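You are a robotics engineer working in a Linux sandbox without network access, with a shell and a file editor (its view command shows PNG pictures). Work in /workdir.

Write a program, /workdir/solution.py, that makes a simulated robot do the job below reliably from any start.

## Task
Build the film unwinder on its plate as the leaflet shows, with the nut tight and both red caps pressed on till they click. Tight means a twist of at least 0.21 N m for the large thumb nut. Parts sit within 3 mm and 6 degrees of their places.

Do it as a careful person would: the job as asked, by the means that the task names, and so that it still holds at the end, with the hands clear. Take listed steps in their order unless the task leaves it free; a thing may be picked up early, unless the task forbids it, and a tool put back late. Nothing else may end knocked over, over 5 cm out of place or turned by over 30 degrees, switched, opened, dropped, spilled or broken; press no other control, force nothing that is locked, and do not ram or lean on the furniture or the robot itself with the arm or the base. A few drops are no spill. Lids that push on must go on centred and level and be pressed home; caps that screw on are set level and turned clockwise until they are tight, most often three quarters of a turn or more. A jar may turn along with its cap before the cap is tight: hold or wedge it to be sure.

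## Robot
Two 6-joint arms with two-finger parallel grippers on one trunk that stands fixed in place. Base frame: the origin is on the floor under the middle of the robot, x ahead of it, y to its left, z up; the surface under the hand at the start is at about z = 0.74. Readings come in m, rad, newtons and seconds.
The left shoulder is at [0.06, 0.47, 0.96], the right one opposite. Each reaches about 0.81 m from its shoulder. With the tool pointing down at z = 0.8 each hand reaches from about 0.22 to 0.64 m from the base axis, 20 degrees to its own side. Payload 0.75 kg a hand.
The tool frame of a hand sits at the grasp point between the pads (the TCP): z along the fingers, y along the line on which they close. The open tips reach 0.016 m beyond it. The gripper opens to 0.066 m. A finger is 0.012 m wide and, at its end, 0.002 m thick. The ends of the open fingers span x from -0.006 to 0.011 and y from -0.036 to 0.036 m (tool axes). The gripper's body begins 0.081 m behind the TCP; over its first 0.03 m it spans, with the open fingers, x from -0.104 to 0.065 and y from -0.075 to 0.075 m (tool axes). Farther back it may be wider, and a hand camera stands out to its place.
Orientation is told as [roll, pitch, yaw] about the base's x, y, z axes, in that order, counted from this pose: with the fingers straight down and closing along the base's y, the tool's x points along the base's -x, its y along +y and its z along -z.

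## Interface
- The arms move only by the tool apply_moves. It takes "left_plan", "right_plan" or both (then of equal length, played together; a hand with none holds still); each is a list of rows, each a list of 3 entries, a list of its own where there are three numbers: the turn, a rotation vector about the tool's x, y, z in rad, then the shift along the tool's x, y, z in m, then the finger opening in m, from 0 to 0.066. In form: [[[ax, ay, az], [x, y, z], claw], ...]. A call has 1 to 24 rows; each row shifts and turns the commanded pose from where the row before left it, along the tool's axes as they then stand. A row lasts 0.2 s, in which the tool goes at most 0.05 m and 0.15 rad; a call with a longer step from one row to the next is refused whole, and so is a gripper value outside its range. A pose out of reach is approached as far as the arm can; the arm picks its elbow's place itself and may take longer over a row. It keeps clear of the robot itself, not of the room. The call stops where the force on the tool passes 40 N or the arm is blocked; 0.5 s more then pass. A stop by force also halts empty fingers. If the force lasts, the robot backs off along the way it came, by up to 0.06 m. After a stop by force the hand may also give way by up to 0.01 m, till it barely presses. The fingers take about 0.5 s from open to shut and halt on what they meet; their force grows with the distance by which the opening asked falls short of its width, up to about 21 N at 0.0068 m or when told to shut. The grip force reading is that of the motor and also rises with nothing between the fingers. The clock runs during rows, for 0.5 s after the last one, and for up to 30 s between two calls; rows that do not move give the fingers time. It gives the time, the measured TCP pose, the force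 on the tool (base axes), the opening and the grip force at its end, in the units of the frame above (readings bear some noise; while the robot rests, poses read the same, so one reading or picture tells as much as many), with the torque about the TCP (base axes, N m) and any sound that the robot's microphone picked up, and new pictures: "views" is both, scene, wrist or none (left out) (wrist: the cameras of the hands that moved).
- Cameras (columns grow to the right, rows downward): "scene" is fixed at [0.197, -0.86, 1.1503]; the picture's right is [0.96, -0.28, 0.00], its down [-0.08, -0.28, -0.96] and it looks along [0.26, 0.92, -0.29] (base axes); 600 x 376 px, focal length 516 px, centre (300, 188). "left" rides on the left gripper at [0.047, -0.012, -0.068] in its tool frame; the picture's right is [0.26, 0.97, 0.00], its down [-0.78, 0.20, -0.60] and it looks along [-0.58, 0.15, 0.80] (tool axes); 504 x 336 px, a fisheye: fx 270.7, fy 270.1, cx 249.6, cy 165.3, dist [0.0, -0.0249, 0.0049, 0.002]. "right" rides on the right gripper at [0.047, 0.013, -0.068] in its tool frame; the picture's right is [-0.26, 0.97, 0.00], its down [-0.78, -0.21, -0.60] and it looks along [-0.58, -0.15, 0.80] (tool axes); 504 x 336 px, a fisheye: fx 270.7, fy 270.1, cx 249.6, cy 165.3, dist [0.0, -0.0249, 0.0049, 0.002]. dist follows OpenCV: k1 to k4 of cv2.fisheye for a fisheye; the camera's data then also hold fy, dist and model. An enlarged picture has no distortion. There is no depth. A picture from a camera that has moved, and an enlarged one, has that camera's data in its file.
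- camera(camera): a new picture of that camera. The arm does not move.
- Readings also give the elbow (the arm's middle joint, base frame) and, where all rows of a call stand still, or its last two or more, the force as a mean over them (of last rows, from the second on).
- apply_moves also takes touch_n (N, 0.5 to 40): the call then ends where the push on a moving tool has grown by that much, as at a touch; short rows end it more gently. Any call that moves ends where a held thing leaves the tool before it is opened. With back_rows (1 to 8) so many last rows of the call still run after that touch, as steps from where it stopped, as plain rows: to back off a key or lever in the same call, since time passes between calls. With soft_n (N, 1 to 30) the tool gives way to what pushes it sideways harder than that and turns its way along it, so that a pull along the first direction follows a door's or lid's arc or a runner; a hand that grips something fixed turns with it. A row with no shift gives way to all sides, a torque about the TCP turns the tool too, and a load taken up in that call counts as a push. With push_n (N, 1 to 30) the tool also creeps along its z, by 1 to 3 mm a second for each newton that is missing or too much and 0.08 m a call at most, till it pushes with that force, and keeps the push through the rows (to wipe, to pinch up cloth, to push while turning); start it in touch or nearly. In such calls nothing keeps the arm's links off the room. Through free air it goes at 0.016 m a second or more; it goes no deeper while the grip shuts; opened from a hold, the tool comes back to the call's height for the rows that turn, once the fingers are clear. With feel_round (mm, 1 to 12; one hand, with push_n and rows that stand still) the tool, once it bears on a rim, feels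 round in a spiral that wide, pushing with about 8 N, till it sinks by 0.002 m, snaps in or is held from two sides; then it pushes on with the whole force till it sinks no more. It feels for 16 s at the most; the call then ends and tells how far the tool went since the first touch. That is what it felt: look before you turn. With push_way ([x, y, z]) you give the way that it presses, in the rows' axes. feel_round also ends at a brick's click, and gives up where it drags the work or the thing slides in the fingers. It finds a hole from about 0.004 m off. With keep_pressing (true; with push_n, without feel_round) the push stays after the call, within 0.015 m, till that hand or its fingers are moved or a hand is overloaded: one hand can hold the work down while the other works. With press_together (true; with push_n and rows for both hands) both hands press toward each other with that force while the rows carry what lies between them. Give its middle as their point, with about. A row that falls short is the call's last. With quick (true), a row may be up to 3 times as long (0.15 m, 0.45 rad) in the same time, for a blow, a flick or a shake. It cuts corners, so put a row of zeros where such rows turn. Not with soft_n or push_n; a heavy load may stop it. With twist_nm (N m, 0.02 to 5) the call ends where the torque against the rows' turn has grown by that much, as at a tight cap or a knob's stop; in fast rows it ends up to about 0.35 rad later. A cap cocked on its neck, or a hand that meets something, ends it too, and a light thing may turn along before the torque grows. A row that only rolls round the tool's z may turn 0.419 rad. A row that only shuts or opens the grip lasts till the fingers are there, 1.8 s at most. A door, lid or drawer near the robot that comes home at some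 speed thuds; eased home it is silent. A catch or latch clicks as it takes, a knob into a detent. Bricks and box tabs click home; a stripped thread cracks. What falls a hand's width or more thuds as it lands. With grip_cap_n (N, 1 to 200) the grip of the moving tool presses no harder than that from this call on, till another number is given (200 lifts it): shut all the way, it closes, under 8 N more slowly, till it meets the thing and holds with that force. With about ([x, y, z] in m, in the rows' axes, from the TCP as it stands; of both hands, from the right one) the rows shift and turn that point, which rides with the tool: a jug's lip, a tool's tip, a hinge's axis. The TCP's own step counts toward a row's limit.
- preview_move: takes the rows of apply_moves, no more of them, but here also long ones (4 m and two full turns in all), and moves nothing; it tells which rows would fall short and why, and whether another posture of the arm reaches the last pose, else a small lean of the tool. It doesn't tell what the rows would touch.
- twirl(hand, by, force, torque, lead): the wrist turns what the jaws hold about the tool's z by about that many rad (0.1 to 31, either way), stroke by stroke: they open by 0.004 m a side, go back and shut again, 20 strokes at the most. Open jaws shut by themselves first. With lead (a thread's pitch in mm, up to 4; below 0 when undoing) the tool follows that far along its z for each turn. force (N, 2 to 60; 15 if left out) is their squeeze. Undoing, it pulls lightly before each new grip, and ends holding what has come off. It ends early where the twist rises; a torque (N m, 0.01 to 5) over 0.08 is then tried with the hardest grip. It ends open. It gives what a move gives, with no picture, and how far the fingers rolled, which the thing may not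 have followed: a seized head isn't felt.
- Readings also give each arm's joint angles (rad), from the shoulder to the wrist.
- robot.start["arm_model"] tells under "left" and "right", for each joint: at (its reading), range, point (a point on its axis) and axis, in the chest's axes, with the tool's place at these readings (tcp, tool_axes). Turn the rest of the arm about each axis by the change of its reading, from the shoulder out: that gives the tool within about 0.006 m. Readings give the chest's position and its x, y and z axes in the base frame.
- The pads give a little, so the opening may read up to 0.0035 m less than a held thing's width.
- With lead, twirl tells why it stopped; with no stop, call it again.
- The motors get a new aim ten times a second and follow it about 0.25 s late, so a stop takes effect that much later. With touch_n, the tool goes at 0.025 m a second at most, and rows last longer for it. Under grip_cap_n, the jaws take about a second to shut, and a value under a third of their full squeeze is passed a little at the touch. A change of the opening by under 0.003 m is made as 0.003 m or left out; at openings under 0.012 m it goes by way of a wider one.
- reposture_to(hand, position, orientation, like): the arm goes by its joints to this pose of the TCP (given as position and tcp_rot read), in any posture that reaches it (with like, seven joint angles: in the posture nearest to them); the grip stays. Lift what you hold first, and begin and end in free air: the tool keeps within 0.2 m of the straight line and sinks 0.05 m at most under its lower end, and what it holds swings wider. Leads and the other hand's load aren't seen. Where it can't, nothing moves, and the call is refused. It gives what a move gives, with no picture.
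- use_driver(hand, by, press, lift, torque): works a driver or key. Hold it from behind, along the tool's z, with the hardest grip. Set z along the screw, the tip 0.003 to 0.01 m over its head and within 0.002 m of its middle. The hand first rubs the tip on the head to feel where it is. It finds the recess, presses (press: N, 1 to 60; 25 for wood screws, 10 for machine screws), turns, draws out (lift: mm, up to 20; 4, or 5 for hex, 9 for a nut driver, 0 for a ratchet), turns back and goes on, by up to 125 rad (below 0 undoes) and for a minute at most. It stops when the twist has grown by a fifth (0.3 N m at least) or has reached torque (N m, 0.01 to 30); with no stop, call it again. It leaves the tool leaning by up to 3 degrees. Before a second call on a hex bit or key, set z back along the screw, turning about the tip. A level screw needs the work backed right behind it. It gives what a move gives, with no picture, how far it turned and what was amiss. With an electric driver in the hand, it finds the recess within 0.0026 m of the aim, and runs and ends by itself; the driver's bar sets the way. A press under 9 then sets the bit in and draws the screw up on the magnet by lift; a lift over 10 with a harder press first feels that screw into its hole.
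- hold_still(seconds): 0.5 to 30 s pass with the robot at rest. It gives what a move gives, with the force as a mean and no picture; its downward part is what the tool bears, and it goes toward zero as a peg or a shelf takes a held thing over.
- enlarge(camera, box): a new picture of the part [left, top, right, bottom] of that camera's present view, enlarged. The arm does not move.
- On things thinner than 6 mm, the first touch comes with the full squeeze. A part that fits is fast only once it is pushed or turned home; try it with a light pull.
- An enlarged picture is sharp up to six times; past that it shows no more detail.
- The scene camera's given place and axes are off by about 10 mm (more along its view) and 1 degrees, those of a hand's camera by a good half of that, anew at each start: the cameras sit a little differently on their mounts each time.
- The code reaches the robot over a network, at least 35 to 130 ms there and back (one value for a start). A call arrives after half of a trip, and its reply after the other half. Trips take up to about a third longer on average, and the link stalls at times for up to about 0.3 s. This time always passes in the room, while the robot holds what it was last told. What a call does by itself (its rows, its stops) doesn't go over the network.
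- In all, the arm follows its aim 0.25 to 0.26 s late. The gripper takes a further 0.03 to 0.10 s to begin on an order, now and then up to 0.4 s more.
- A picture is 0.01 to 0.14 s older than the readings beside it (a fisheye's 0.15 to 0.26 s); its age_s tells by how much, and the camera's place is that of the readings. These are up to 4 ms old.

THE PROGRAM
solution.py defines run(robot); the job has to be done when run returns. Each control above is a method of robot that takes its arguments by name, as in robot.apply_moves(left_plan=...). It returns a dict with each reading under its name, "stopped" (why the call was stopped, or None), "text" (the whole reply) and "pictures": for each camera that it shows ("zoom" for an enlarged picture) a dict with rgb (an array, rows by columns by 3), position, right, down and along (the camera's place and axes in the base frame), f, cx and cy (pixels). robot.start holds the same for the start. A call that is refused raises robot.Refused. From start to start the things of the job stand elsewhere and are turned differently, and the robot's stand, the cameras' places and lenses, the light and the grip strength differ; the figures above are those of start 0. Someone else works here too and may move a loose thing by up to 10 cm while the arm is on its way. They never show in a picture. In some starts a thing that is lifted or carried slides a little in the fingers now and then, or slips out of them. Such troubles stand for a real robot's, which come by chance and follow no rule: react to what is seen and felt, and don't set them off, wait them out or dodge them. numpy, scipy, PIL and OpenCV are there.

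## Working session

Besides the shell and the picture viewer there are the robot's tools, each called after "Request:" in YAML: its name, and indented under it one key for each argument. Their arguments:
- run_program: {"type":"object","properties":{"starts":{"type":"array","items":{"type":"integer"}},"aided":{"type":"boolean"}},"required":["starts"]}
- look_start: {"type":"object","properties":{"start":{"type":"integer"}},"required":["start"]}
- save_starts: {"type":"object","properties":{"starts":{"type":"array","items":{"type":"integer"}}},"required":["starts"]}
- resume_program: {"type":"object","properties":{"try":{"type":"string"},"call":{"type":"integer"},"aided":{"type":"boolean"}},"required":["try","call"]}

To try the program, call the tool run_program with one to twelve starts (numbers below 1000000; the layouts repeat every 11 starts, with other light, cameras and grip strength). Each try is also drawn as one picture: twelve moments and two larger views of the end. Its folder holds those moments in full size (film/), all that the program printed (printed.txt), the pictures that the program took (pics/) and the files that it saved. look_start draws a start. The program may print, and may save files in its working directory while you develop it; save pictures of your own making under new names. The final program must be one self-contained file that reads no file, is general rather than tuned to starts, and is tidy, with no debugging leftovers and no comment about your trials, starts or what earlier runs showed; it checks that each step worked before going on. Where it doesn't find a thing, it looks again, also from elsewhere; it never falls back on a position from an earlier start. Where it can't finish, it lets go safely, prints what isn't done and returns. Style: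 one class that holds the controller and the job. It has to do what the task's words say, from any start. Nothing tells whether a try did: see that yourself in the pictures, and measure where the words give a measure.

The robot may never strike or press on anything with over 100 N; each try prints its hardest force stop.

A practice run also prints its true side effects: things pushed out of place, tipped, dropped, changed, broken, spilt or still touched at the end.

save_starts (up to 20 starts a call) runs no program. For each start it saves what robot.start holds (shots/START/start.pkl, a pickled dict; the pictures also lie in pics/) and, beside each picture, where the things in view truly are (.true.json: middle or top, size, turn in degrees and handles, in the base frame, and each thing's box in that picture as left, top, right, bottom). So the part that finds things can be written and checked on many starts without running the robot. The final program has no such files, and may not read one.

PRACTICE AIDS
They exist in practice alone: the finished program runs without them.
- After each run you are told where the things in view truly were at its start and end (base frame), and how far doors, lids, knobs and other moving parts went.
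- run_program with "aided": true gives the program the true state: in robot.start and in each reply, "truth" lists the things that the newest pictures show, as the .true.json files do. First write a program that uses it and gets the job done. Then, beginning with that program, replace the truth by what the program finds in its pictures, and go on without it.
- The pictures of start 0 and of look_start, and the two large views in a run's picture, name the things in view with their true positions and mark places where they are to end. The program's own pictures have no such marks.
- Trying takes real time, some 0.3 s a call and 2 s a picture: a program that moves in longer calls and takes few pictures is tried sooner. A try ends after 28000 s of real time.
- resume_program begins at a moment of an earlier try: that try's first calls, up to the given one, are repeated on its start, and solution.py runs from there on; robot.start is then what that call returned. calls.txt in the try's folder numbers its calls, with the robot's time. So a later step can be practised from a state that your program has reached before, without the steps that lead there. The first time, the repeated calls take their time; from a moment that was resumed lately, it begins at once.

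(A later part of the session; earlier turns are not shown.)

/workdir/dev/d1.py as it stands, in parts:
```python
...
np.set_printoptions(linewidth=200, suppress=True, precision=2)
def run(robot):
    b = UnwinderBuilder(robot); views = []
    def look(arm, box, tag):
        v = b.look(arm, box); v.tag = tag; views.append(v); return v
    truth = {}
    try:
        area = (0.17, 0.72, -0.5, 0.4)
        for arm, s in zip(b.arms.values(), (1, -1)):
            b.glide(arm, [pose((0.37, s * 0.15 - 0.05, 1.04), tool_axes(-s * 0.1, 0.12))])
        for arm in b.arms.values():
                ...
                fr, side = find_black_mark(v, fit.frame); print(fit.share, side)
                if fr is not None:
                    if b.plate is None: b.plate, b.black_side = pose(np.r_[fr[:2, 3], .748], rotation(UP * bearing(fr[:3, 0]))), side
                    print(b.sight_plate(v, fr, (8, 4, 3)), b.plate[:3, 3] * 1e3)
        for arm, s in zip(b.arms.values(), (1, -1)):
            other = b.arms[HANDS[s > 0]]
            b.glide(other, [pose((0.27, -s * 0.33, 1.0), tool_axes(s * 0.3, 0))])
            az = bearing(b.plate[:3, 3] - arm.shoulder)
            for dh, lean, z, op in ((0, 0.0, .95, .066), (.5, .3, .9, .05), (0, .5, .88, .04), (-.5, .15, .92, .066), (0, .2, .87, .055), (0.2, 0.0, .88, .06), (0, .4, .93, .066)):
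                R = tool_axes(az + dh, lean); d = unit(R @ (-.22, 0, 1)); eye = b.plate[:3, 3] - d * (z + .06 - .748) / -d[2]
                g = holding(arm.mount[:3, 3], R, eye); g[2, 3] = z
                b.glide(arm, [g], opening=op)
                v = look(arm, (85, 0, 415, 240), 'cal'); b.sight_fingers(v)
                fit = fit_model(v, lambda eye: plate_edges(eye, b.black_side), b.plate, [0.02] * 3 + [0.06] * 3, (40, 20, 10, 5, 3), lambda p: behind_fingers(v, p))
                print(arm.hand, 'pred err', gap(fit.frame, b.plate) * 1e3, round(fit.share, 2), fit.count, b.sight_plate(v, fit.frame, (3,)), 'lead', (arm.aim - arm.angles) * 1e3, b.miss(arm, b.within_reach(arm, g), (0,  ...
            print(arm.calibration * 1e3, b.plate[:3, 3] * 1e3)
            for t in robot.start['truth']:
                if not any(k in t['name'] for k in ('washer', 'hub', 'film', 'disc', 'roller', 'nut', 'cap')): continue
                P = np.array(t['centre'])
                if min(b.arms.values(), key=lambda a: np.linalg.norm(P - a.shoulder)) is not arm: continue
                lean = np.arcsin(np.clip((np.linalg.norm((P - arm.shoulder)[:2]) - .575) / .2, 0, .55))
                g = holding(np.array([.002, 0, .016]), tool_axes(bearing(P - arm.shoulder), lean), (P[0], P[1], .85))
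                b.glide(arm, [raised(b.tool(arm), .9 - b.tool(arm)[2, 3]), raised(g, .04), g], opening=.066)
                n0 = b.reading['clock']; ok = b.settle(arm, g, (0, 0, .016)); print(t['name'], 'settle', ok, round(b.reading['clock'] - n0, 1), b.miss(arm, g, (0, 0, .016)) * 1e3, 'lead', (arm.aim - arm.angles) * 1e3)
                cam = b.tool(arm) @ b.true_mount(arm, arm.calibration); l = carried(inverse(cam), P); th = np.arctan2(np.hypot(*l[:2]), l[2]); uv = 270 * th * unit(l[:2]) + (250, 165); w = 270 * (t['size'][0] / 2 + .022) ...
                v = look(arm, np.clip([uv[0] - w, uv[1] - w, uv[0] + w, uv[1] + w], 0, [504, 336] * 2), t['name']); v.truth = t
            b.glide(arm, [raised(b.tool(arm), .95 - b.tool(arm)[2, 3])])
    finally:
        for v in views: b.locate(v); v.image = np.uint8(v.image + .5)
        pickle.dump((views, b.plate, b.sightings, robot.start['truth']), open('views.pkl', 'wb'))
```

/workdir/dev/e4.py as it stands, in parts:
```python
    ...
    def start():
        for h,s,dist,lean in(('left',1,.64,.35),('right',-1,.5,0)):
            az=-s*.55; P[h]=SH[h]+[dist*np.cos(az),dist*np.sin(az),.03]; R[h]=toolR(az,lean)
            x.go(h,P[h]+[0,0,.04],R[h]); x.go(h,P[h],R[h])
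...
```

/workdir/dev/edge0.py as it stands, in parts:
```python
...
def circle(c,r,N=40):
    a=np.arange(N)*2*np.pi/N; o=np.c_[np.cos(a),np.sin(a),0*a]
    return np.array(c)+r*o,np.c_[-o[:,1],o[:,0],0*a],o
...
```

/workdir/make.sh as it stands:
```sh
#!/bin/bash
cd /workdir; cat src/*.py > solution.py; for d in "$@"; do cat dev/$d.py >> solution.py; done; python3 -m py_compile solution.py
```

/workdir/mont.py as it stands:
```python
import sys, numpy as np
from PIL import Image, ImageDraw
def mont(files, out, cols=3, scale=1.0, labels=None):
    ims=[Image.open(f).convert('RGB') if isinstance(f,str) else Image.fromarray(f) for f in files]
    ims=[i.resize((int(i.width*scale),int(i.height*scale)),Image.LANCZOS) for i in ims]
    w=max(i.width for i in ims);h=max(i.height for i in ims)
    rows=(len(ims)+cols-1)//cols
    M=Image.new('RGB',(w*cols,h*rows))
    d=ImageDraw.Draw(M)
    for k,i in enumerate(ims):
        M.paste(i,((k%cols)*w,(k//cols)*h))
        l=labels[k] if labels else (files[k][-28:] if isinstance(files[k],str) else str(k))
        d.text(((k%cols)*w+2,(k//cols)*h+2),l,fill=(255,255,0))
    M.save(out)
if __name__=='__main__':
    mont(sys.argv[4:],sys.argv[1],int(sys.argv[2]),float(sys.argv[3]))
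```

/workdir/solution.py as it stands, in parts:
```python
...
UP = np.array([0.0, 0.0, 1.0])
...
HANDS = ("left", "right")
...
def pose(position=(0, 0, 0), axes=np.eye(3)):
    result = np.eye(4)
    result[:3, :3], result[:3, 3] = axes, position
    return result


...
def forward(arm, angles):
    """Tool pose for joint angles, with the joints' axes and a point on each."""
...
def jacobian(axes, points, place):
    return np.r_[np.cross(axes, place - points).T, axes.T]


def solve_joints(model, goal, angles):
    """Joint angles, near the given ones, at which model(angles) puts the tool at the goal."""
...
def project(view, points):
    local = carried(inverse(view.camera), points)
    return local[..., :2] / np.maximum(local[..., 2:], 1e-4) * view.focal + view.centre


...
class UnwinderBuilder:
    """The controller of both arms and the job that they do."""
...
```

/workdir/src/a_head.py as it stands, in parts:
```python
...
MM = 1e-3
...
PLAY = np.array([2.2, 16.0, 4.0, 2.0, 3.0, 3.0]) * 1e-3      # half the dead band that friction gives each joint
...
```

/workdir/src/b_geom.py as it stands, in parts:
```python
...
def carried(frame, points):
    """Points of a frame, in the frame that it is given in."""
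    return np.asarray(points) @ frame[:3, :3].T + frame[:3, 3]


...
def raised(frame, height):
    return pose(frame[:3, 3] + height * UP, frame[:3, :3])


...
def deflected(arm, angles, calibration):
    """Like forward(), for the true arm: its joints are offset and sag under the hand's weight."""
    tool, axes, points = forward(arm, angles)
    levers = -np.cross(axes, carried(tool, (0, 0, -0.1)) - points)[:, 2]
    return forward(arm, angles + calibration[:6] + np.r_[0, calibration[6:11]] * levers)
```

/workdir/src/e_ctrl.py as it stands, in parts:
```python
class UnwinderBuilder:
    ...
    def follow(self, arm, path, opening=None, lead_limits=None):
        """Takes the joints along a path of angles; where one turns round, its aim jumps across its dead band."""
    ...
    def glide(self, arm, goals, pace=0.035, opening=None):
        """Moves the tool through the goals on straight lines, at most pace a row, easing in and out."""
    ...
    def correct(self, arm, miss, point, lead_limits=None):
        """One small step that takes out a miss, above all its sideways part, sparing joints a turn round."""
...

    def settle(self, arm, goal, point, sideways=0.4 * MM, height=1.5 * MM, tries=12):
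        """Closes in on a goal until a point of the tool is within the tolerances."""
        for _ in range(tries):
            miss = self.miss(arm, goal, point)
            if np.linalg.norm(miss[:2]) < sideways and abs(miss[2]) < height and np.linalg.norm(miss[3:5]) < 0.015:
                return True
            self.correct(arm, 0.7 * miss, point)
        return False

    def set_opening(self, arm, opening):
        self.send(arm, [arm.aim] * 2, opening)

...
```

View /workdir/v/dims.png

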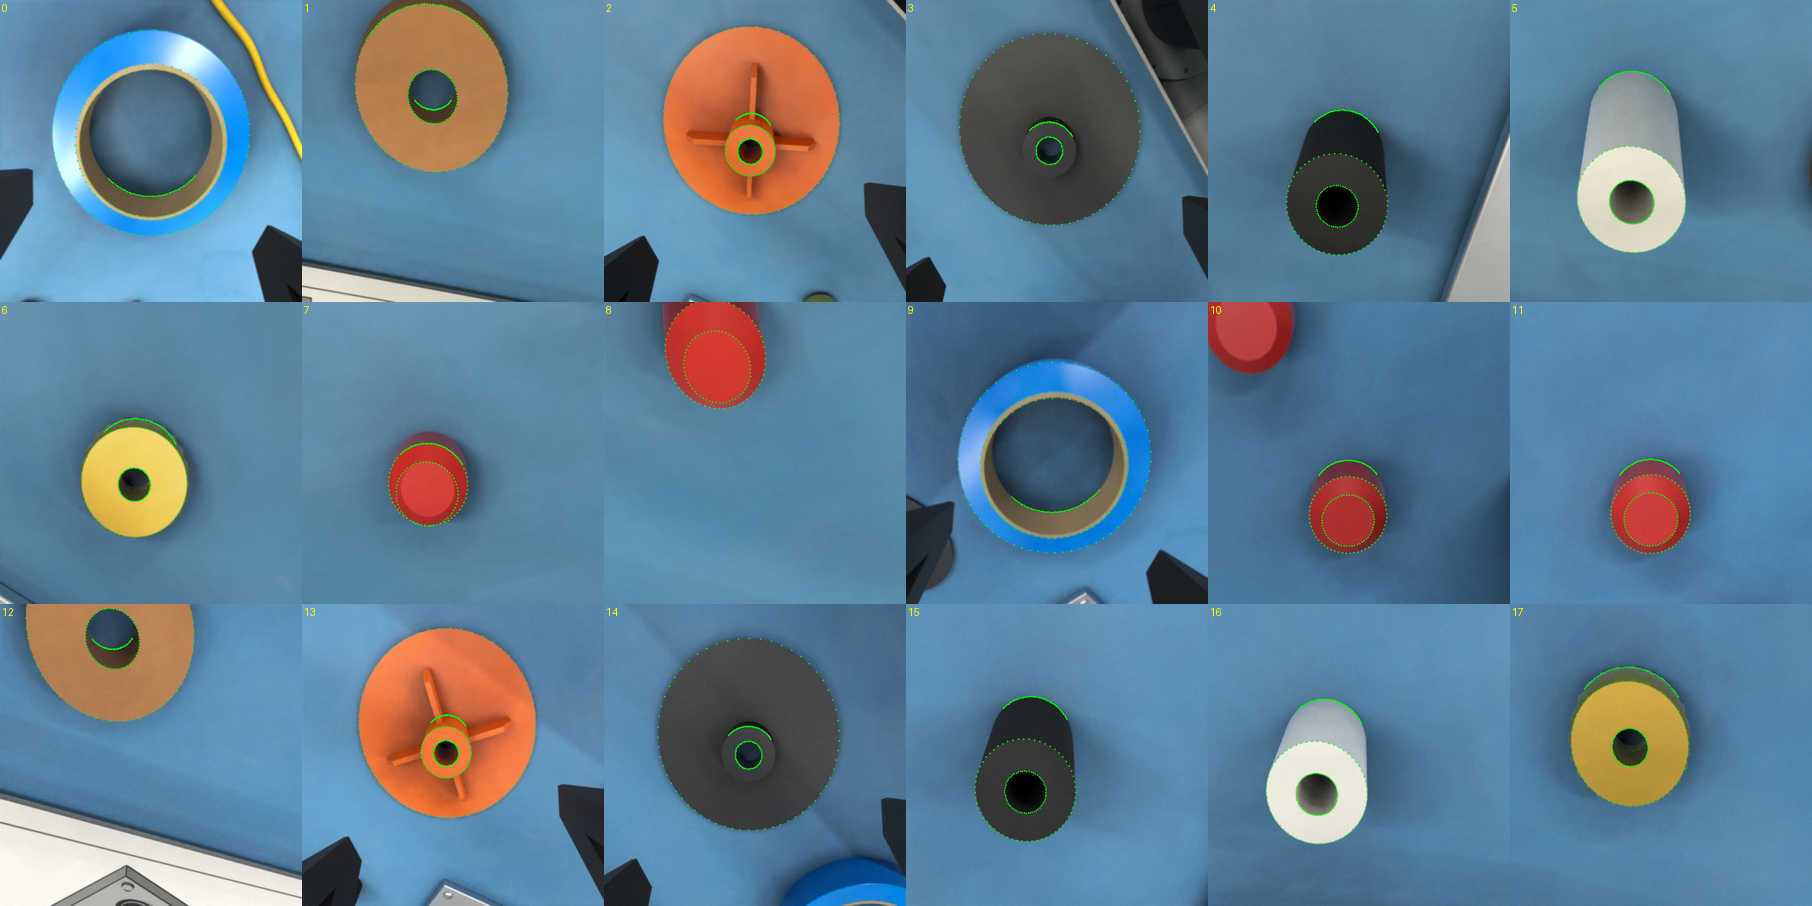

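```bash
cd /workdir && cat > /tmp/fin.py <<'E'
import sys; sys.path.insert(0,'/workdir')
import pickle, numpy as np, cv2
from solution import *
from mont import mont
out=[]
for run,c,yaw in(('008_start0',(282.44,-225.93,741.6),-105),('008_start3',(326.,-202.38,740.26),-88)):
  views,plate,s,truth=pickle.load(open(f'runs/{run}/views.pkl','rb'))
  v=[v for v in views if 'hub' in v.tag][0]; c=np.array(c)*1e-3
  im=cv2.resize(v.image,None,fx=4,fy=4,interpolation=cv2.INTER_CUBIC)
  for k in range(4):
    a=np.radians(yaw+45+90*k); u=np.array([np.cos(a),np.sin(a),0]); t=np.cross(UP,u)
    for z,col in((3,(255,255,255)),(16,(0,0,255)),(20,(0,255,255)),(24,(0,255,0)),(28,(255,0,255))):
      for r in(13,25,30,33,37):
        for sg in(-1,1):
          p=project(v,c+(u*r+UP*z+t*1.5*sg)*1e-3)*4; cv2.circle(im,(int(p[0]),int(p[1])),2,col,-1)
  p=project(v,c+UP*.02)*4; x,y=int(p[0]),int(p[1])
  out.append(im[y-520:y+420,x-480:x+480])
mont(out,'v/fin.png',2,1)
E
python3 /tmp/fin.py; ls runs/*/*.pkl; cat > /tmp/K.py <<'E'
import sys; sys.path.insert(0,'/workdir')
import pickle, numpy as np
from solution import *
np.set_printoptions(linewidth=200,suppress=True,precision=2)
st=pickle.load(open('shots/0/start.pkl','rb'))
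class R: start=st
b=UnwinderBuilder(R)
import glob
for f in glob.glob('runs/00[56]*/rec.pkl'):
  rec=pickle.load(open(f,'rb'))
  if isinstance(rec,tuple): rec=rec[0]
  for h in HANDS:
    arm=b.arms[h]; L=[];T=[]; q=arm.rest
    for r in rec:
        if h not in r or r[h]['tag']=='loop': continue
        r=r[h]
        q=solve_joints(lambda a:forward(arm,a),pose(*r['m']),q); qc=solve_joints(lambda a:forward(arm,a),pose(*r['c']),q)
        t,a,p=forward(arm,q); L.append(qc-q); T.append(jacobian(a,p,t[:3,3]).T@r['F'])
    L=np.array(L);T=np.array(T)
    print(f,h,len(L))
    for i in range(6):
        k=np.polyfit(L[:,i],T[:,i],1); print('  ',i,k,np.corrcoef(L[:,i],T[:,i])[0,1].round(2),L[:,i].std()*1e3)
E
python3 /tmp/K.py
```

```text
runs/003_start0/log.pkl
runs/004_start0/log.pkl
runs/005_start0/log.pkl
runs/005_start0/rec.pkl
runs/005_start11/log.pkl
runs/005_start11/rec.pkl
runs/006_start0/rec.pkl
runs/007_start0/views.pkl
runs/008_start0/views.pkl
runs/008_start3/views.pkl
runs/006_start0/rec.pkl left 105
   0 [-33.15  -0.11] -0.1 0.9056712687206303
   1 [15.44 -3.79] 0.43 48.11492524911682
   2 [-11.5   -7.49] -0.44 98.58159389997574
   3 [-1.18  0.01] -0.01 0.6662139154078437
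   4 [13.24 -4.5 ] 0.35 48.017489122712945
   5 [-1.75 -0.08] -0.11 1.3463231246740333
runs/006_start0/rec.pkl right 105
   0 [11.57 -0.04] 0.07 1.6120455095597452
   1 [-15.38  -1.04] -0.16 6.947266301429818
   2 [-75.02  -0.45] -0.28 4.295799782836719
   3 [-39.57  -0.15] -0.34 0.8608939004938764
   4 [37.53 -0.09] 0.16 3.1905783181665015
   5 [-2.17  0.  ] -0.23 2.0363886193840104Traceback (most recent call last):
  File "/tmp/K.py", line 15, in <module>
    if h not in r or r[h]['tag']=='loop': continue
                     ~~~~^^^^^^^
KeyError: 'tag'
```

View /workdir/v/fin.png

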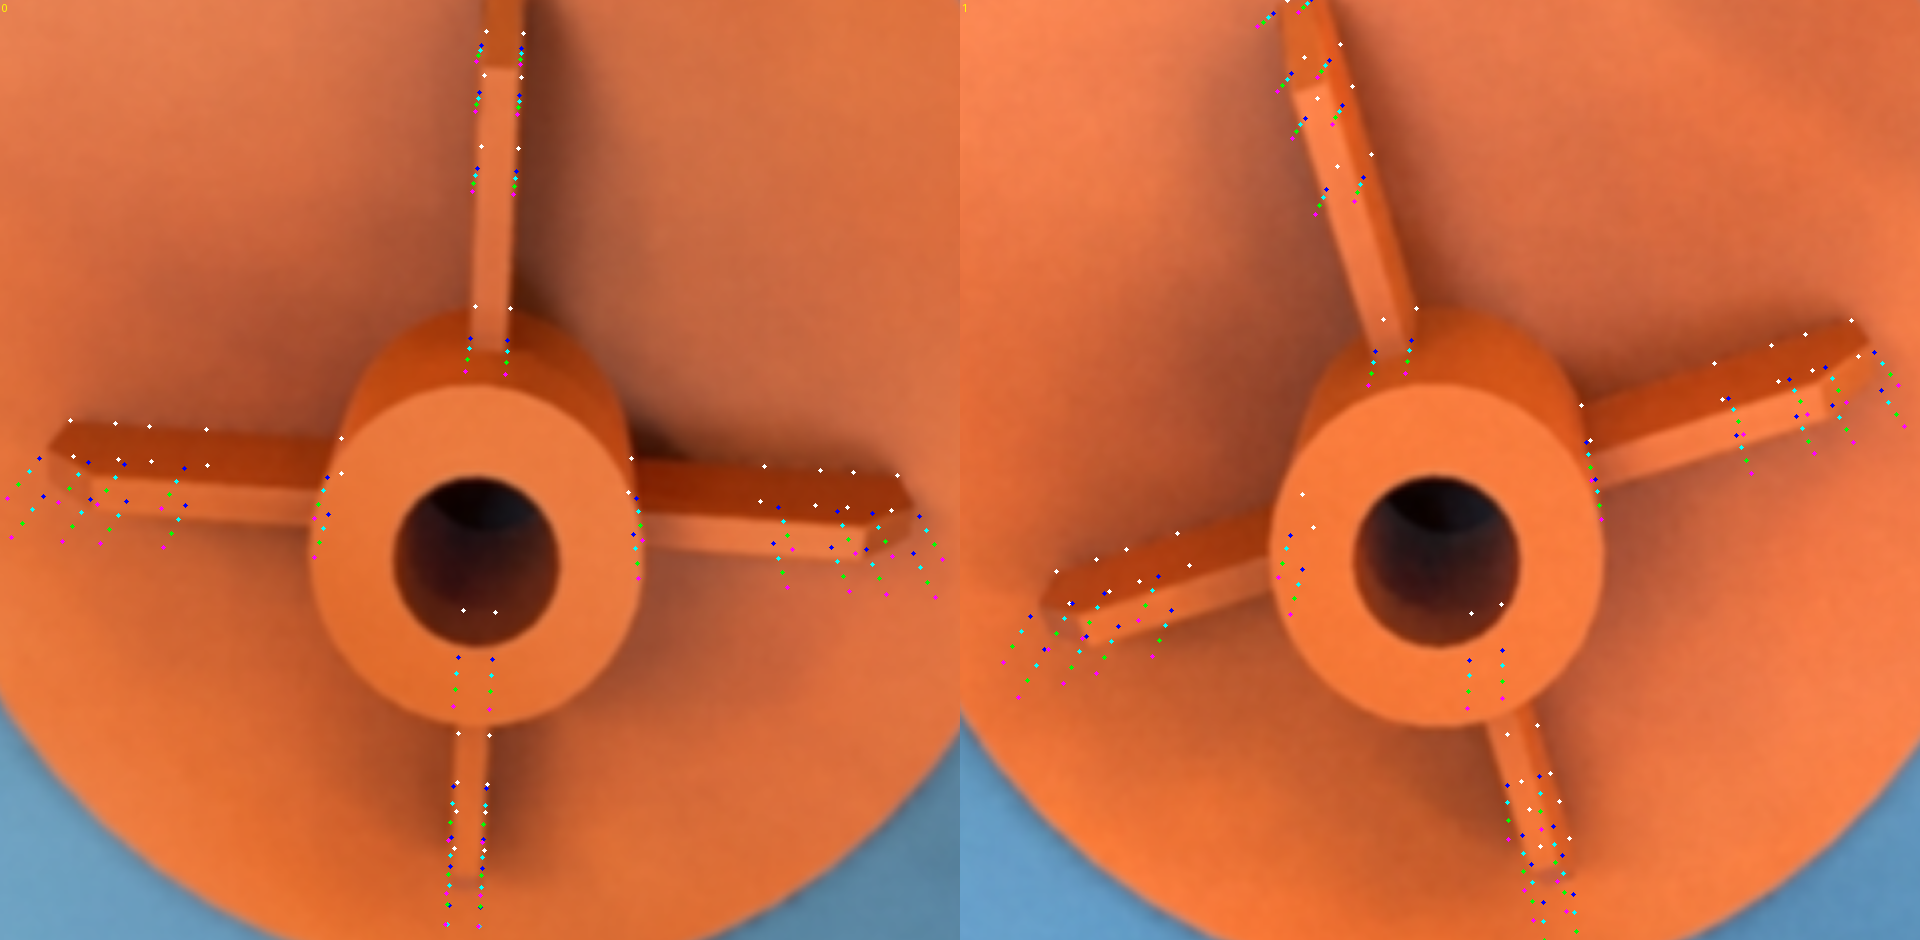

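```bash
cd /workdir
python3 - <<'E'
p='/workdir/src/e_ctrl.py'; s=open(p).read()
a=s.index('    def settle('); b=s.index('    def set_opening')
s=s[:a]+'''    def trim(self, arm, miss, point):
        """Takes out a small sideways miss with the wrist, which has the least friction."""
        tool, axes, points = deflected(arm, arm.angles, arm.calibration)
        shares = np.array([0.1, 0, 0, 1, 1, 0])
        matrix = jacobian(axes, points, carried(tool, point))[:2] * shares
        step = shares * (matrix.T @ np.linalg.solve(matrix @ matrix.T + 1e-5 * np.eye(2), miss[:2]))
        step[(step * arm.way < 0) & (np.abs(step) < 0.3 * PLAY)] = 0
        return self.follow(arm, [arm.angles + step])

    def settle(self, arm, goal, point, sideways=0.4 * MM, above=1.0 * MM, below=3.0 * MM, tries=14):
        """Closes in on a goal, if possible from above, until a point of the tool is within the tolerances."""
        for _ in range(tries):
            miss = self.miss(arm, goal, point)
            off, level = np.linalg.norm(miss[:2]), -above < miss[2] < below
            if not level or off > 2.5 * MM or np.linalg.norm(miss[3:5]) > 0.025:
                miss[2] = 0 if level else miss[2] + (0.5 * above if miss[2] < 0 else 0)
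                self.correct(arm, 0.8 * miss, point)
            elif off > sideways:
                self.trim(arm, 0.8 * miss, point)
            else:
                return True
        return False

'''+s[b:]
open(p,'w').write(s)
p='/workdir/dev/d1.py'; s=open(p).read()
s=s.replace('''def run(robot):
    b = UnwinderBuilder(robot); views = []''','''LOG = []
_send = UnwinderBuilder.send
def send(self, arm, aims, opening=None):
    ok = _send(self, arm, aims, opening)
    LOG.append((arm.hand, self.reading['clock'], arm.aim.copy(), arm.angles.copy(), np.r_[self.reading[arm.hand + '_wrist_force'], self.reading[arm.hand + '_moment']], len(aims)))
    return ok
UnwinderBuilder.send = send
_print = print
def print(*a): _print(*a, file=open('log.txt', 'a'))
def run(robot):
    b = UnwinderBuilder(robot); views = []''')
s=s.replace("robot.start['truth']), open('views.pkl', 'wb'))","robot.start['truth']), open('views.pkl', 'wb')); pickle.dump((LOG, b.arms), open('log.pkl', 'wb'))")
s=s.replace("(0, .2, .87, .055), (0.2, 0.0, .88, .06), (0, .4, .93, .066)):","(0, .2, .87, .055)):")
s=s.replace("(P[0], P[1], .85))","(P[0], P[1], max(.74 + t['size'][2] + .04, .81)))")
s=s.replace("b.glide(arm, [raised(b.tool(arm), .9 - b.tool(arm)[2, 3]), raised(g, .04), g], opening=.066)","b.glide(arm, [raised(b.tool(arm), .9 - b.tool(arm)[2, 3]), raised(g, .9 - g[2, 3]), g], opening=.066)")
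open(p,'w').write(s)
E
./make.sh d1
```

```text
(no output)
```

Request:
run_program:
  starts: [12,13,15,16,17,18,19,20,21]
  aided: true

```text
start 12: the program crashed; ended at 7 s after 7 calls; force stops 0; side effects: none; picture: runs/009_start12/film.png
truly, at the start (base frame, m): brake washer middle [0.605, 0.219, 0.744], turned 96.0 degrees; roll hub middle [0.314, -0.094, 0.756], turned -85.0 degrees; guard film roll middle [0.386, 0.209, 0.755], turned 17.0 degrees; clamp disc middle [0.326, 0.041, 0.747], turned 85.0 degrees; black guide roller middle [0.515, -0.081, 0.762], turned -125.0 degrees; white guide roller middle [0.587, -0.134, 0.762], turned 42.0 degrees; large thumb nut middle [0.412, 0.06, 0.747], turned -45.0 degrees; red end cap middle [0.63, 0.087, 0.747], turned -104.0 degrees; red end cap middle [0.441, -0.051, 0.747], turned -60.0 degrees; red tape gun middle [0.459, -0.271, 0.769], turned 10.0 degrees; yellow lead middle [0.376, 0.329, 0.743]; yellow plug middle [0.501, 0.307, 0.746], turned 90.0 degrees; blue lead middle [0.376, 0.417, 0.743]; yellow plug middle [0.501, 0.351, 0.746], turned 90.0 degrees; brown carton left bottom flap middle [0.33, -0.435, 0.748], turned to 0.0 degrees (shut 90.0, open 0.0); brown carton left wall middle [0.405, -0.435, 0.748], turned to 2.0 degrees (shut 90.0, open 0.0)
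truly, at the end (base frame, m): brake washer middle [0.605, 0.219, 0.744], turned 96.0 degrees; roll hub middle [0.314, -0.094, 0.756], turned -85.0 degrees; guard film roll middle [0.386, 0.209, 0.755], turned 17.0 degrees; clamp disc middle [0.326, 0.041, 0.747], turned 85.0 degrees; black guide roller middle [0.515, -0.081, 0.762], turned -125.0 degrees; white guide roller middle [0.587, -0.134, 0.762], turned 42.0 degrees; large thumb nut middle [0.412, 0.06, 0.747], turned -45.0 degrees; red end cap middle [0.63, 0.087, 0.747], turned -104.0 degrees; red end cap middle [0.441, -0.051, 0.747], turned -60.0 degrees; brown carton left bottom flap middle [0.33, -0.435, 0.748], turned to 0.0 degrees (shut 90.0, open 0.0); brown carton front bottom flap middle [0.326, -0.465, 0.742], turned to 0.0 degrees (shut 90.0, open 0.0); brown carton left wall middle [0.405, -0.435, 0.748], turned to 2.0 degrees (shut 90.0, open 0.0); brown carton middle [0.405, -0.465, 0.742], turned -90.0 degrees; red tape gun middle [0.459, -0.271, 0.769], turned 10.0 degrees; brown carton left top flap middle [0.48, -0.435, 0.748], turned to 0.0 degrees (shut 90.0, open 0.0); brown carton front top flap middle [0.484, -0.465, 0.742], turned to 0.0 degrees (shut 90.0, open 0.0)
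truly, parts that move: brown carton left bottom flap turns from 90 (shut) to 0 (open) degrees: 0 at the start, 0 to 0 on the way, 0 at the end; brown carton left wall turns from 90 (shut) to 0 (open) degrees: 2 at the start, 2 to 2 on the way, 2 at the end; brown carton left top flap turns from 90 (shut) to 0 (open) degrees: 0 at the start, 0 to 0 on the way, 0 at the end; brown carton front bottom flap turns from 90 (shut) to 0 (open) degrees: 0 at the start, 0 to 0 on the way, 0 at the end; brown carton front top flap turns from 90 (shut) to 0 (open) degrees: 0 at the start, 0 to 0 on the way, 0 at the end
Traceback (most recent call last):
  File "solution.py", line 683, in run
    az = bearing(b.plate[:3, 3] - arm.shoulder)
                 ~~~~~~~^^^^^^^
TypeError: 'NoneType' object is not subscriptable

start 13: the program ran to its end; ended at 121 s after 116 calls; force stops 0; side effects: none; picture: runs/009_start13/film.png
truly, at the start (base frame, m): brake washer middle [0.302, -0.053, 0.744], turned 84.0 degrees; roll hub middle [0.318, -0.261, 0.756], turned -88.0 degrees; guard film roll middle [0.334, 0.071, 0.755], turned -61.0 degrees; clamp disc middle [0.507, 0.069, 0.747], turned -151.0 degrees; black guide roller middle [0.344, -0.154, 0.762], turned -97.0 degrees; white guide roller middle [0.369, -0.097, 0.762], turned -70.0 degrees; large thumb nut middle [0.514, -0.272, 0.747], turned 14.0 degrees; red end cap middle [0.616, -0.184, 0.747], turned 154.0 degrees; red end cap middle [0.587, -0.117, 0.747], turned 85.0 degrees; yellow lead middle [0.326, 0.179, 0.743]; yellow plug middle [0.451, 0.157, 0.746], turned 90.0 degrees; yellow plug middle [0.451, 0.201, 0.746], turned 90.0 degrees; red tape gun middle [0.409, -0.421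, 0.769], turned 10.0 degrees; blue plug middle [0.451, 0.245, 0.746], turned 90.0 degrees; blue lead middle [0.326, 0.267, 0.743]; blue plug middle [0.451, 0.289, 0.746], turned 90.0 degrees
truly, at the end (base frame, m): brake washer middle [0.302, -0.053, 0.744], turned 84.0 degrees; roll hub middle [0.318, -0.261, 0.756], turned -88.0 degrees; guard film roll middle [0.334, 0.071, 0.755], turned -61.0 degrees; clamp disc middle [0.507, 0.069, 0.747], turned -151.0 degrees; black guide roller middle [0.344, -0.154, 0.762], turned -97.0 degrees; white guide roller middle [0.369, -0.097, 0.762], turned -70.0 degrees; large thumb nut middle [0.514, -0.272, 0.747], turned 14.0 degrees; red end cap middle [0.616, -0.184, 0.747], turned 154.0 degrees; red end cap middle [0.587, -0.117, 0.747], turned 85.0 degrees; unwinder leaflet middle [0.749, -0.126, 0.873], turned -92.0 degrees; red lead middle [0.326, 0.355, 0.743]; blue lead middle [0.326, 0.267, 0.743]; yellow lead middle [0.326, 0.179, 0.743]; red plug middle [0.451, 0.333, 0.746], turned 90.0 degrees; red plug middle [0.451, 0.377, 0.746], turned 90.0 degrees; blue plug middle [0.451, 0.289, 0.746], turned 90.0 degrees
truly, parts that move: brown carton left bottom flap turns from 90 (shut) to 0 (open) degrees: 0 at the start, 0 to 0 on the way, 0 at the end

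start 15: the program ran to its end; ended at 172 s after 164 calls; force stops 0; side effects: none; picture: runs/009_start15/film.png
truly, at the start (base frame, m): brake washer middle [0.214, -0.134, 0.744], turned -169.0 degrees; roll hub middle [0.311, -0.288, 0.756], turned -145.0 degrees; guard film roll middle [0.315, 0.017, 0.755], turned -127.0 degrees; clamp disc middle [0.318, -0.136, 0.747], turned -34.0 degrees; black guide roller middle [0.594, -0.138, 0.762], turned 55.0 degrees; white guide roller middle [0.431, -0.008, 0.762], turned -2.0 degrees; large thumb nut middle [0.601, -0.224, 0.747], turned -117.0 degrees; red end cap middle [0.556, -0.323, 0.747], turned -91.0 degrees; red end cap middle [0.595, -0.346, 0.747], turned 45.0 degrees; yellow lead middle [0.326, 0.129, 0.743]; yellow plug middle [0.451, 0.107, 0.746], turned 90.0 degrees; red tape gun middle [0.409, -0.471, 0.769], turned 10.0 degrees; yellow plug middle [0.451, 0.151, 0.746], turned 90.0 degrees; blue plug middle [0.451, 0.195, 0.746], turned 90.0 degrees; blue lead middle [0.326, 0.217, 0.743]; blue plug middle [0.451, 0.239, 0.746], turned 90.0 degrees
truly, at the end (base frame, m): brake washer middle [0.214, -0.134, 0.744], turned -169.0 degrees; roll hub middle [0.311, -0.288, 0.756], turned -145.0 degrees; guard film roll middle [0.315, 0.017, 0.755], turned -127.0 degrees; clamp disc middle [0.358, -0.089, 0.747], turned -35.0 degrees; black guide roller middle [0.594, -0.138, 0.762], turned 55.0 degrees; white guide roller middle [0.431, -0.008, 0.762], turned -2.0 degrees; large thumb nut middle [0.601, -0.224, 0.747], turned -117.0 degrees; red end cap middle [0.556, -0.323, 0.747], turned -91.0 degrees; red end cap middle [0.595, -0.346, 0.747], turned 45.0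 degrees; red tape gun middle [0.409, -0.471, 0.769], turned 10.0 degrees; red lead middle [0.326, 0.305, 0.743]; unwinder leaflet middle [0.755, -0.144, 0.873], turned -88.0 degrees; blue lead middle [0.326, 0.217, 0.743]; black box middle [0.54, -0.62, 0.757], turned -93.0 degrees; red plug middle [0.451, 0.327, 0.746], turned 90.0 degrees; white plug middle [0.451, 0.371, 0.746], turned 90.0 degrees

start 16: the program ran to its end; ended at 132 s after 132 calls; force stops 0; side effects: none; picture: runs/009_start16/film.png
truly, at the start (base frame, m): brake washer middle [0.537, 0.033, 0.744], turned -77.0 degrees; roll hub middle [0.281, -0.255, 0.756], turned 80.0 degrees; guard film roll middle [0.323, 0.079, 0.755], turned -94.0 degrees; clamp disc middle [0.278, -0.118, 0.747], turned -156.0 degrees; black guide roller middle [0.321, -0.008, 0.762], turned 78.0 degrees; white guide roller middle [0.484, -0.299, 0.762], turned 29.0 degrees; large thumb nut middle [0.583, -0.062, 0.747], turned -56.0 degrees; red end cap middle [0.394, -0.083, 0.747], turned 139.0 degrees; red end cap middle [0.409, -0.268, 0.747], turned -51.0 degrees; yellow lead middle [0.326, 0.179, 0.743]; yellow plug middle [0.451, 0.157, 0.746], turned 90.0 degrees; yellow plug middle [0.451, 0.201, 0.746], turned 90.0 degrees; blue lead middle [0.326, 0.267, 0.743]; blue plug middle [0.451, 0.245, 0.746], turned 90.0 degrees; blue plug middle [0.451, 0.289, 0.746], turned 90.0 degrees; red plug middle [0.451, 0.333, 0.746], turned 90.0 degrees
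truly, at the end (base frame, m): brake washer middle [0.537, 0.033, 0.744], turned -77.0 degrees; roll hub middle [0.281, -0.255, 0.756], turned 80.0 degrees; guard film roll middle [0.323, 0.079, 0.755], turned -94.0 degrees; clamp disc middle [0.278, -0.118, 0.747], turned -156.0 degrees; black guide roller middle [0.321, -0.008, 0.762], turned 78.0 degrees; white guide roller middle [0.484, -0.299, 0.762], turned 29.0 degrees; large thumb nut middle [0.583, -0.062, 0.747], turned -56.0 degrees; red end cap middle [0.394, -0.083, 0.747], turned 139.0 degrees; red end cap middle [0.409, -0.268, 0.747], turned -51.0 degrees; red tape gun middle [0.409, -0.421, 0.769], turned 10.0 degrees; red lead middle [0.326, 0.355, 0.743]; blue lead middle [0.326, 0.267, 0.743]; yellow lead middle [0.326, 0.179, 0.743]; red plug middle [0.451, 0.333, 0.746], turned 90.0 degrees; blue plug middle [0.451, 0.289, 0.746], turned 90.0 degrees; red plug middle [0.451, 0.377, 0.746], turned 90.0 degrees
truly, parts that move: brown carton left bottom flap turns from 90 (shut) to 0 (open) degrees: 0 at the start, 0 to 0 on the way, 0 at the end; brown carton left top flap turns from 90 (shut) to 0 (open) degrees: 0 at the start, 0 to 0 on the way, 0 at the end

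start 17: the program ran to its end; ended at 117 s after 112 calls; force stops 0; side effects: none; picture: runs/009_start17/film.png
truly, at the start (base frame, m): brake washer middle [0.445, -0.154, 0.744], turned -165.0 degrees; roll hub middle [0.335, -0.287, 0.756], turned 96.0 degrees; guard film roll middle [0.314, 0.02, 0.755], turned -119.0 degrees; clamp disc middle [0.333, -0.137, 0.747], turned 108.0 degrees; black guide roller middle [0.562, 0.002, 0.762], turned 99.0 degrees; white guide roller middle [0.442, -0.335, 0.762], turned 60.0 degrees; large thumb nut middle [0.649, -0.236, 0.747], turned 131.0 degrees; red end cap middle [0.434, -0.232, 0.747], turned -77.0 degrees; red end cap middle [0.62, -0.18, 0.747], turned 100.0 degrees; yellow lead middle [0.376, 0.129, 0.743]; blue lead middle [0.376, 0.217, 0.743]; yellow plug middle [0.501, 0.107, 0.746], turned 90.0 degrees; red tape gun middle [0.459, -0.471, 0.769], turned 10.0 degrees; yellow plug middle [0.501, 0.151, 0.746], turned 90.0 degrees; blue plug middle [0.501, 0.195, 0.746], turned 90.0 degrees; blue plug middle [0.501, 0.239, 0.746], turned 90.0 degrees
truly, at the end (base frame, m): brake washer middle [0.445, -0.154, 0.744], turned -165.0 degrees; roll hub middle [0.335, -0.287, 0.756], turned 96.0 degrees; guard film roll middle [0.314, 0.02, 0.755], turned -119.0 degrees; clamp disc middle [0.333, -0.137, 0.747], turned 108.0 degrees; black guide roller middle [0.562, 0.002, 0.762], turned 99.0 degrees; white guide roller middle [0.442, -0.335, 0.762], turned 60.0 degrees; large thumb nut middle [0.649, -0.236, 0.747], turned 131.0 degrees; red end cap middle [0.434, -0.232, 0.747], turned -77.0 degrees; red end cap middle [0.62, -0.18, 0.747], turned 100.0 degrees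; unwinder leaflet middle [0.803, -0.138, 0.873], turned -88.0 degrees; red lead middle [0.376, 0.305, 0.743]; blue lead middle [0.376, 0.217, 0.743]; red tape gun middle [0.459, -0.471, 0.769], turned 10.0 degrees; red plug middle [0.501, 0.327, 0.746], turned 90.0 degrees; white plug middle [0.501, 0.371, 0.746], turned 90.0 degrees; yellow lead middle [0.376, 0.129, 0.743]
truly, parts that move: brown carton left top flap turns from 90 (shut) to 0 (open) degrees: 0 at the start, 0 to 0 on the way, 0 at the end; brown carton left wall turns from 90 (shut) to 0 (open) degrees: 2 at the start, 2 to 2 on the way, 2 at the end; brown carton left bottom flap turns from 90 (shut) to 0 (open) degrees: 0 at the start, 0 to 0 on the way, 0 at the end

start 18: the program ran to its end; ended at 133 s after 123 calls; force stops 0; side effects: none; picture: runs/009_start18/film.png
truly, at the start (base frame, m): brake washer middle [0.555, 0.226, 0.744], turned 171.0 degrees; roll hub middle [0.322, -0.11, 0.756], turned 178.0 degrees; guard film roll middle [0.339, 0.222, 0.755], turned -103.0 degrees; clamp disc middle [0.365, 0.028, 0.747], turned -82.0 degrees; black guide roller middle [0.464, 0.167, 0.762], turned -61.0 degrees; white guide roller middle [0.563, -0.122, 0.762], turned 123.0 degrees; large thumb nut middle [0.624, 0.106, 0.747], turned -106.0 degrees; red end cap middle [0.404, -0.065, 0.747], turned -33.0 degrees; red end cap middle [0.479, -0.116, 0.747], turned -99.0 degrees; yellow lead middle [0.376, 0.329, 0.743]; yellow plug middle [0.501, 0.307, 0.746], turned 90.0 degrees; yellow plug middle [0.501, 0.351, 0.746], turned 90.0 degrees; blue lead middle [0.376, 0.417, 0.743]; blue plug middle [0.501, 0.395, 0.746], turned 90.0 degrees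; blue plug middle [0.501, 0.439, 0.746], turned 90.0 degrees; red tape gun middle [0.459, -0.271, 0.769], turned 10.0 degrees
truly, at the end (base frame, m): brake washer middle [0.555, 0.226, 0.744], turned 171.0 degrees; roll hub middle [0.322, -0.11, 0.756], turned 178.0 degrees; guard film roll middle [0.339, 0.222, 0.755], turned -103.0 degrees; clamp disc middle [0.365, 0.028, 0.747], turned -82.0 degrees; black guide roller middle [0.464, 0.167, 0.762], turned -61.0 degrees; white guide roller middle [0.563, -0.122, 0.762], turned 123.0 degrees; large thumb nut middle [0.624, 0.106, 0.747], turned -106.0 degrees; red end cap middle [0.404, -0.065, 0.747], turned -33.0 degrees; red end cap middle [0.479, -0.116, 0.747], turned -99.0 degrees; red tape gun middle [0.459, -0.271, 0.769], turned 10.0 degrees; yellow lead middle [0.376, 0.329, 0.743]; blue lead middle [0.376, 0.417, 0.743]; red lead middle [0.376, 0.505, 0.743]; yellow plug middle [0.501, 0.307, 0.746], turned 90.0 degrees; unwinder leaflet middle [0.819, -0.05, 0.873], turned -88.0 degrees; yellow plug middle [0.501, 0.351, 0.746], turned 90.0 degrees
truly, parts that move: brown carton left bottom flap turns from 90 (shut) to 0 (open) degrees: 0 at the start, 0 to 0 on the way, 0 at the end; brown carton left wall turns from 90 (shut) to 0 (open) degrees: 2 at the start, 2 to 2 on the way, 2 at the end; brown carton left top flap turns from 90 (shut) to 0 (open) degrees: 0 at the start, 0 to 0 on the way, 0 at the end; brown carton front bottom flap turns from 90 (shut) to 0 (open) degrees: 0 at the start, 0 to 0 on the way, 0 at the end; brown carton front top flap turns from 90 (shut) to 0 (open) degrees: 0 at the start, 0 to 0 on the way, 0 at the end

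start 19: the program ran to its end; ended at 151 s after 156 calls; force stops 0; side effects: none; picture: runs/009_start19/film.png
truly, at the start (base frame, m): brake washer middle [0.44, -0.259, 0.744], turned -57.0 degrees; roll hub middle [0.333, -0.249, 0.756], turned 10.0 degrees; guard film roll middle [0.315, 0.035, 0.755], turned -89.0 degrees; clamp disc middle [0.279, -0.119, 0.747], turned -4.0 degrees; black guide roller middle [0.578, -0.254, 0.762], turned -31.0 degrees; white guide roller middle [0.52, 0.03, 0.762], turned -19.0 degrees; large thumb nut middle [0.614, -0.179, 0.747], turned 96.0 degrees; red end cap middle [0.603, 0.061, 0.747], turned -168.0 degrees; red end cap middle [0.597, -0.089, 0.747], turned 30.0 degrees; yellow lead middle [0.326, 0.179, 0.743]; yellow plug middle [0.451, 0.157, 0.746], turned 90.0 degrees; blue lead middle [0.326, 0.267, 0.743]; yellow plug middle [0.451, 0.201, 0.746], turned 90.0 degrees; red tape gun middle [0.409, -0.421, 0.769], turned 10.0 degrees; blue plug middle [0.451, 0.245, 0.746], turned 90.0 degrees; blue plug middle [0.451, 0.289, 0.746], turned 90.0 degrees
truly, at the end (base frame, m): brake washer middle [0.44, -0.259, 0.744], turned -57.0 degrees; roll hub middle [0.333, -0.249, 0.756], turned 10.0 degrees; guard film roll middle [0.395, 0.065, 0.755], turned -88.0 degrees; clamp disc middle [0.279, -0.119, 0.747], turned -4.0 degrees; black guide roller middle [0.578, -0.254, 0.762], turned -31.0 degrees; white guide roller middle [0.52, 0.03, 0.762], turned -19.0 degrees; large thumb nut middle [0.614, -0.179, 0.747], turned 96.0 degrees; red end cap middle [0.603, 0.061, 0.747], turned -168.0 degrees; red end cap middle [0.597, -0.089, 0.747], turned 30.0 degrees; unwinder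 leaflet middle [0.752, -0.12, 0.873], turned -87.0 degrees; red lead middle [0.326, 0.355, 0.743]; blue lead middle [0.326, 0.267, 0.743]; yellow lead middle [0.326, 0.179, 0.743]; red plug middle [0.451, 0.333, 0.746], turned 90.0 degrees; red plug middle [0.451, 0.377, 0.746], turned 90.0 degrees; blue plug middle [0.451, 0.289, 0.746], turned 90.0 degrees

start 20: the program ran to its end; ended at 137 s after 143 calls; force stops 0; side effects: none; picture: runs/009_start20/film.png
truly, at the start (base frame, m): brake washer middle [0.424, 0.032, 0.744], turned -34.0 degrees; roll hub middle [0.324, -0.214, 0.756], turned -90.0 degrees; guard film roll middle [0.327, 0.106, 0.755], turned -91.0 degrees; clamp disc middle [0.361, -0.072, 0.747], turned 7.0 degrees; black guide roller middle [0.485, 0.09, 0.762], turned 97.0 degrees; white guide roller middle [0.473, -0.221, 0.762], turned 107.0 degrees; large thumb nut middle [0.52, 0.16, 0.747], turned 76.0 degrees; red end cap middle [0.437, 0.128, 0.747], turned 168.0 degrees; red end cap middle [0.554, -0.215, 0.747], turned 167.0 degrees; yellow lead middle [0.376, 0.229, 0.743]; yellow plug middle [0.501, 0.207, 0.746], turned 90.0 degrees; blue lead middle [0.376, 0.317, 0.743]; yellow plug middle [0.501, 0.251, 0.746], turned 90.0 degrees; blue plug middle [0.501, 0.295, 0.746], turned 90.0 degrees; red tape gun middle [0.459, -0.371, 0.769], turned 10.0 degrees; blue plug middle [0.501, 0.339, 0.746], turned 90.0 degrees
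truly, at the end (base frame, m): brake washer middle [0.424, 0.032, 0.744], turned -34.0 degrees; roll hub middle [0.324, -0.214, 0.756], turned -90.0 degrees; guard film roll middle [0.327, 0.106, 0.755], turned -91.0 degrees; clamp disc middle [0.361, -0.072, 0.747], turned 7.0 degrees; black guide roller middle [0.485, 0.09, 0.762], turned 97.0 degrees; white guide roller middle [0.473, -0.221, 0.762], turned 107.0 degrees; large thumb nut middle [0.52, 0.16, 0.747], turned 76.0 degrees; red end cap middle [0.437, 0.128, 0.747], turned 168.0 degrees; red end cap middle [0.554, -0.215, 0.747], turned 167.0 degrees; red tape gun middle [0.459, -0.371, 0.769], turned 10.0 degrees; unwinder leaflet middle [0.741, -0.111, 0.873], turned -90.0 degrees; blue lead middle [0.376, 0.317, 0.743]; red lead middle [0.376, 0.405, 0.743]; yellow lead middle [0.376, 0.229, 0.743]; blue plug middle [0.501, 0.339, 0.746], turned 90.0 degrees; blue plug middle [0.501, 0.295, 0.746], turned 90.0 degrees
truly, parts that move: brown carton left bottom flap turns from 90 (shut) to 0 (open) degrees: 0 at the start, 0 to 0 on the way, 0 at the end; brown carton left wall turns from 90 (shut) to 0 (open) degrees: 2 at the start, 2 to 2 on the way, 2 at the end; brown carton front bottom flap turns from 90 (shut) to 0 (open) degrees: 0 at the start, 0 to 0 on the way, 0 at the end; brown carton left top flap turns from 90 (shut) to 0 (open) degrees: 0 at the start, 0 to 0 on the way, 0 at the end

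start 21: the program ran to its end; ended at 122 s after 121 calls; force stops 0; side effects: none; picture: runs/009_start21/film.png
truly, at the start (base frame, m): brake washer middle [0.648, -0.139, 0.744], turned 5.0 degrees; roll hub middle [0.372, -0.259, 0.756], turned -97.0 degrees; guard film roll middle [0.306, 0.059, 0.755], turned 111.0 degrees; clamp disc middle [0.41, -0.114, 0.747], turned -60.0 degrees; black guide roller middle [0.505, -0.245, 0.762], turned -79.0 degrees; white guide roller middle [0.272, -0.209, 0.762], turned -142.0 degrees; large thumb nut middle [0.469, 0.017, 0.747], turned -141.0 degrees; red end cap middle [0.421, 0.08, 0.747], turned 132.0 degrees; red end cap middle [0.319, -0.09, 0.747], turned -132.0 degrees; yellow lead middle [0.376, 0.179, 0.743]; yellow plug middle [0.501, 0.157, 0.746], turned 90.0 degrees; blue lead middle [0.376, 0.267, 0.743]; yellow plug middle [0.501, 0.201, 0.746], turned 90.0 degrees; blue plug middle [0.501, 0.245, 0.746], turned 90.0 degrees; red tape gun middle [0.459, -0.421, 0.769], turned 10.0 degrees; blue plug middle [0.501, 0.289, 0.746], turned 90.0 degrees
truly, at the end (base frame, m): brake washer middle [0.648, -0.139, 0.744], turned 5.0 degrees; roll hub middle [0.372, -0.259, 0.756], turned -97.0 degrees; guard film roll middle [0.337, 0.01, 0.755], turned 107.0 degrees; clamp disc middle [0.41, -0.114, 0.747], turned -60.0 degrees; black guide roller middle [0.505, -0.245, 0.762], turned -79.0 degrees; white guide roller middle [0.272, -0.209, 0.762], turned -142.0 degrees; large thumb nut middle [0.469, 0.017, 0.747], turned -141.0 degrees; red end cap middle [0.421, 0.08, 0.747], turned 132.0 degrees; red end cap middle [0.319, -0.09, 0.747], turned -132.0 degrees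; red lead middle [0.376, 0.355, 0.743]; blue lead middle [0.376, 0.267, 0.743]; yellow lead middle [0.376, 0.179, 0.743]; red plug middle [0.501, 0.333, 0.746], turned 90.0 degrees; red plug middle [0.501, 0.377, 0.746], turned 90.0 degrees; blue plug middle [0.501, 0.289, 0.746], turned 90.0 degrees; white plug middle [0.501, 0.421, 0.746], turned 90.0 degrees
truly, parts that move: brown carton left bottom flap turns from 90 (shut) to 0 (open) degrees: 0 at the start, 0 to 0 on the way, 0 at the end; brown carton left wall turns from 90 (shut) to 0 (open) degrees: 2 at the start, 2 to 2 on the way, 2 at the end
```

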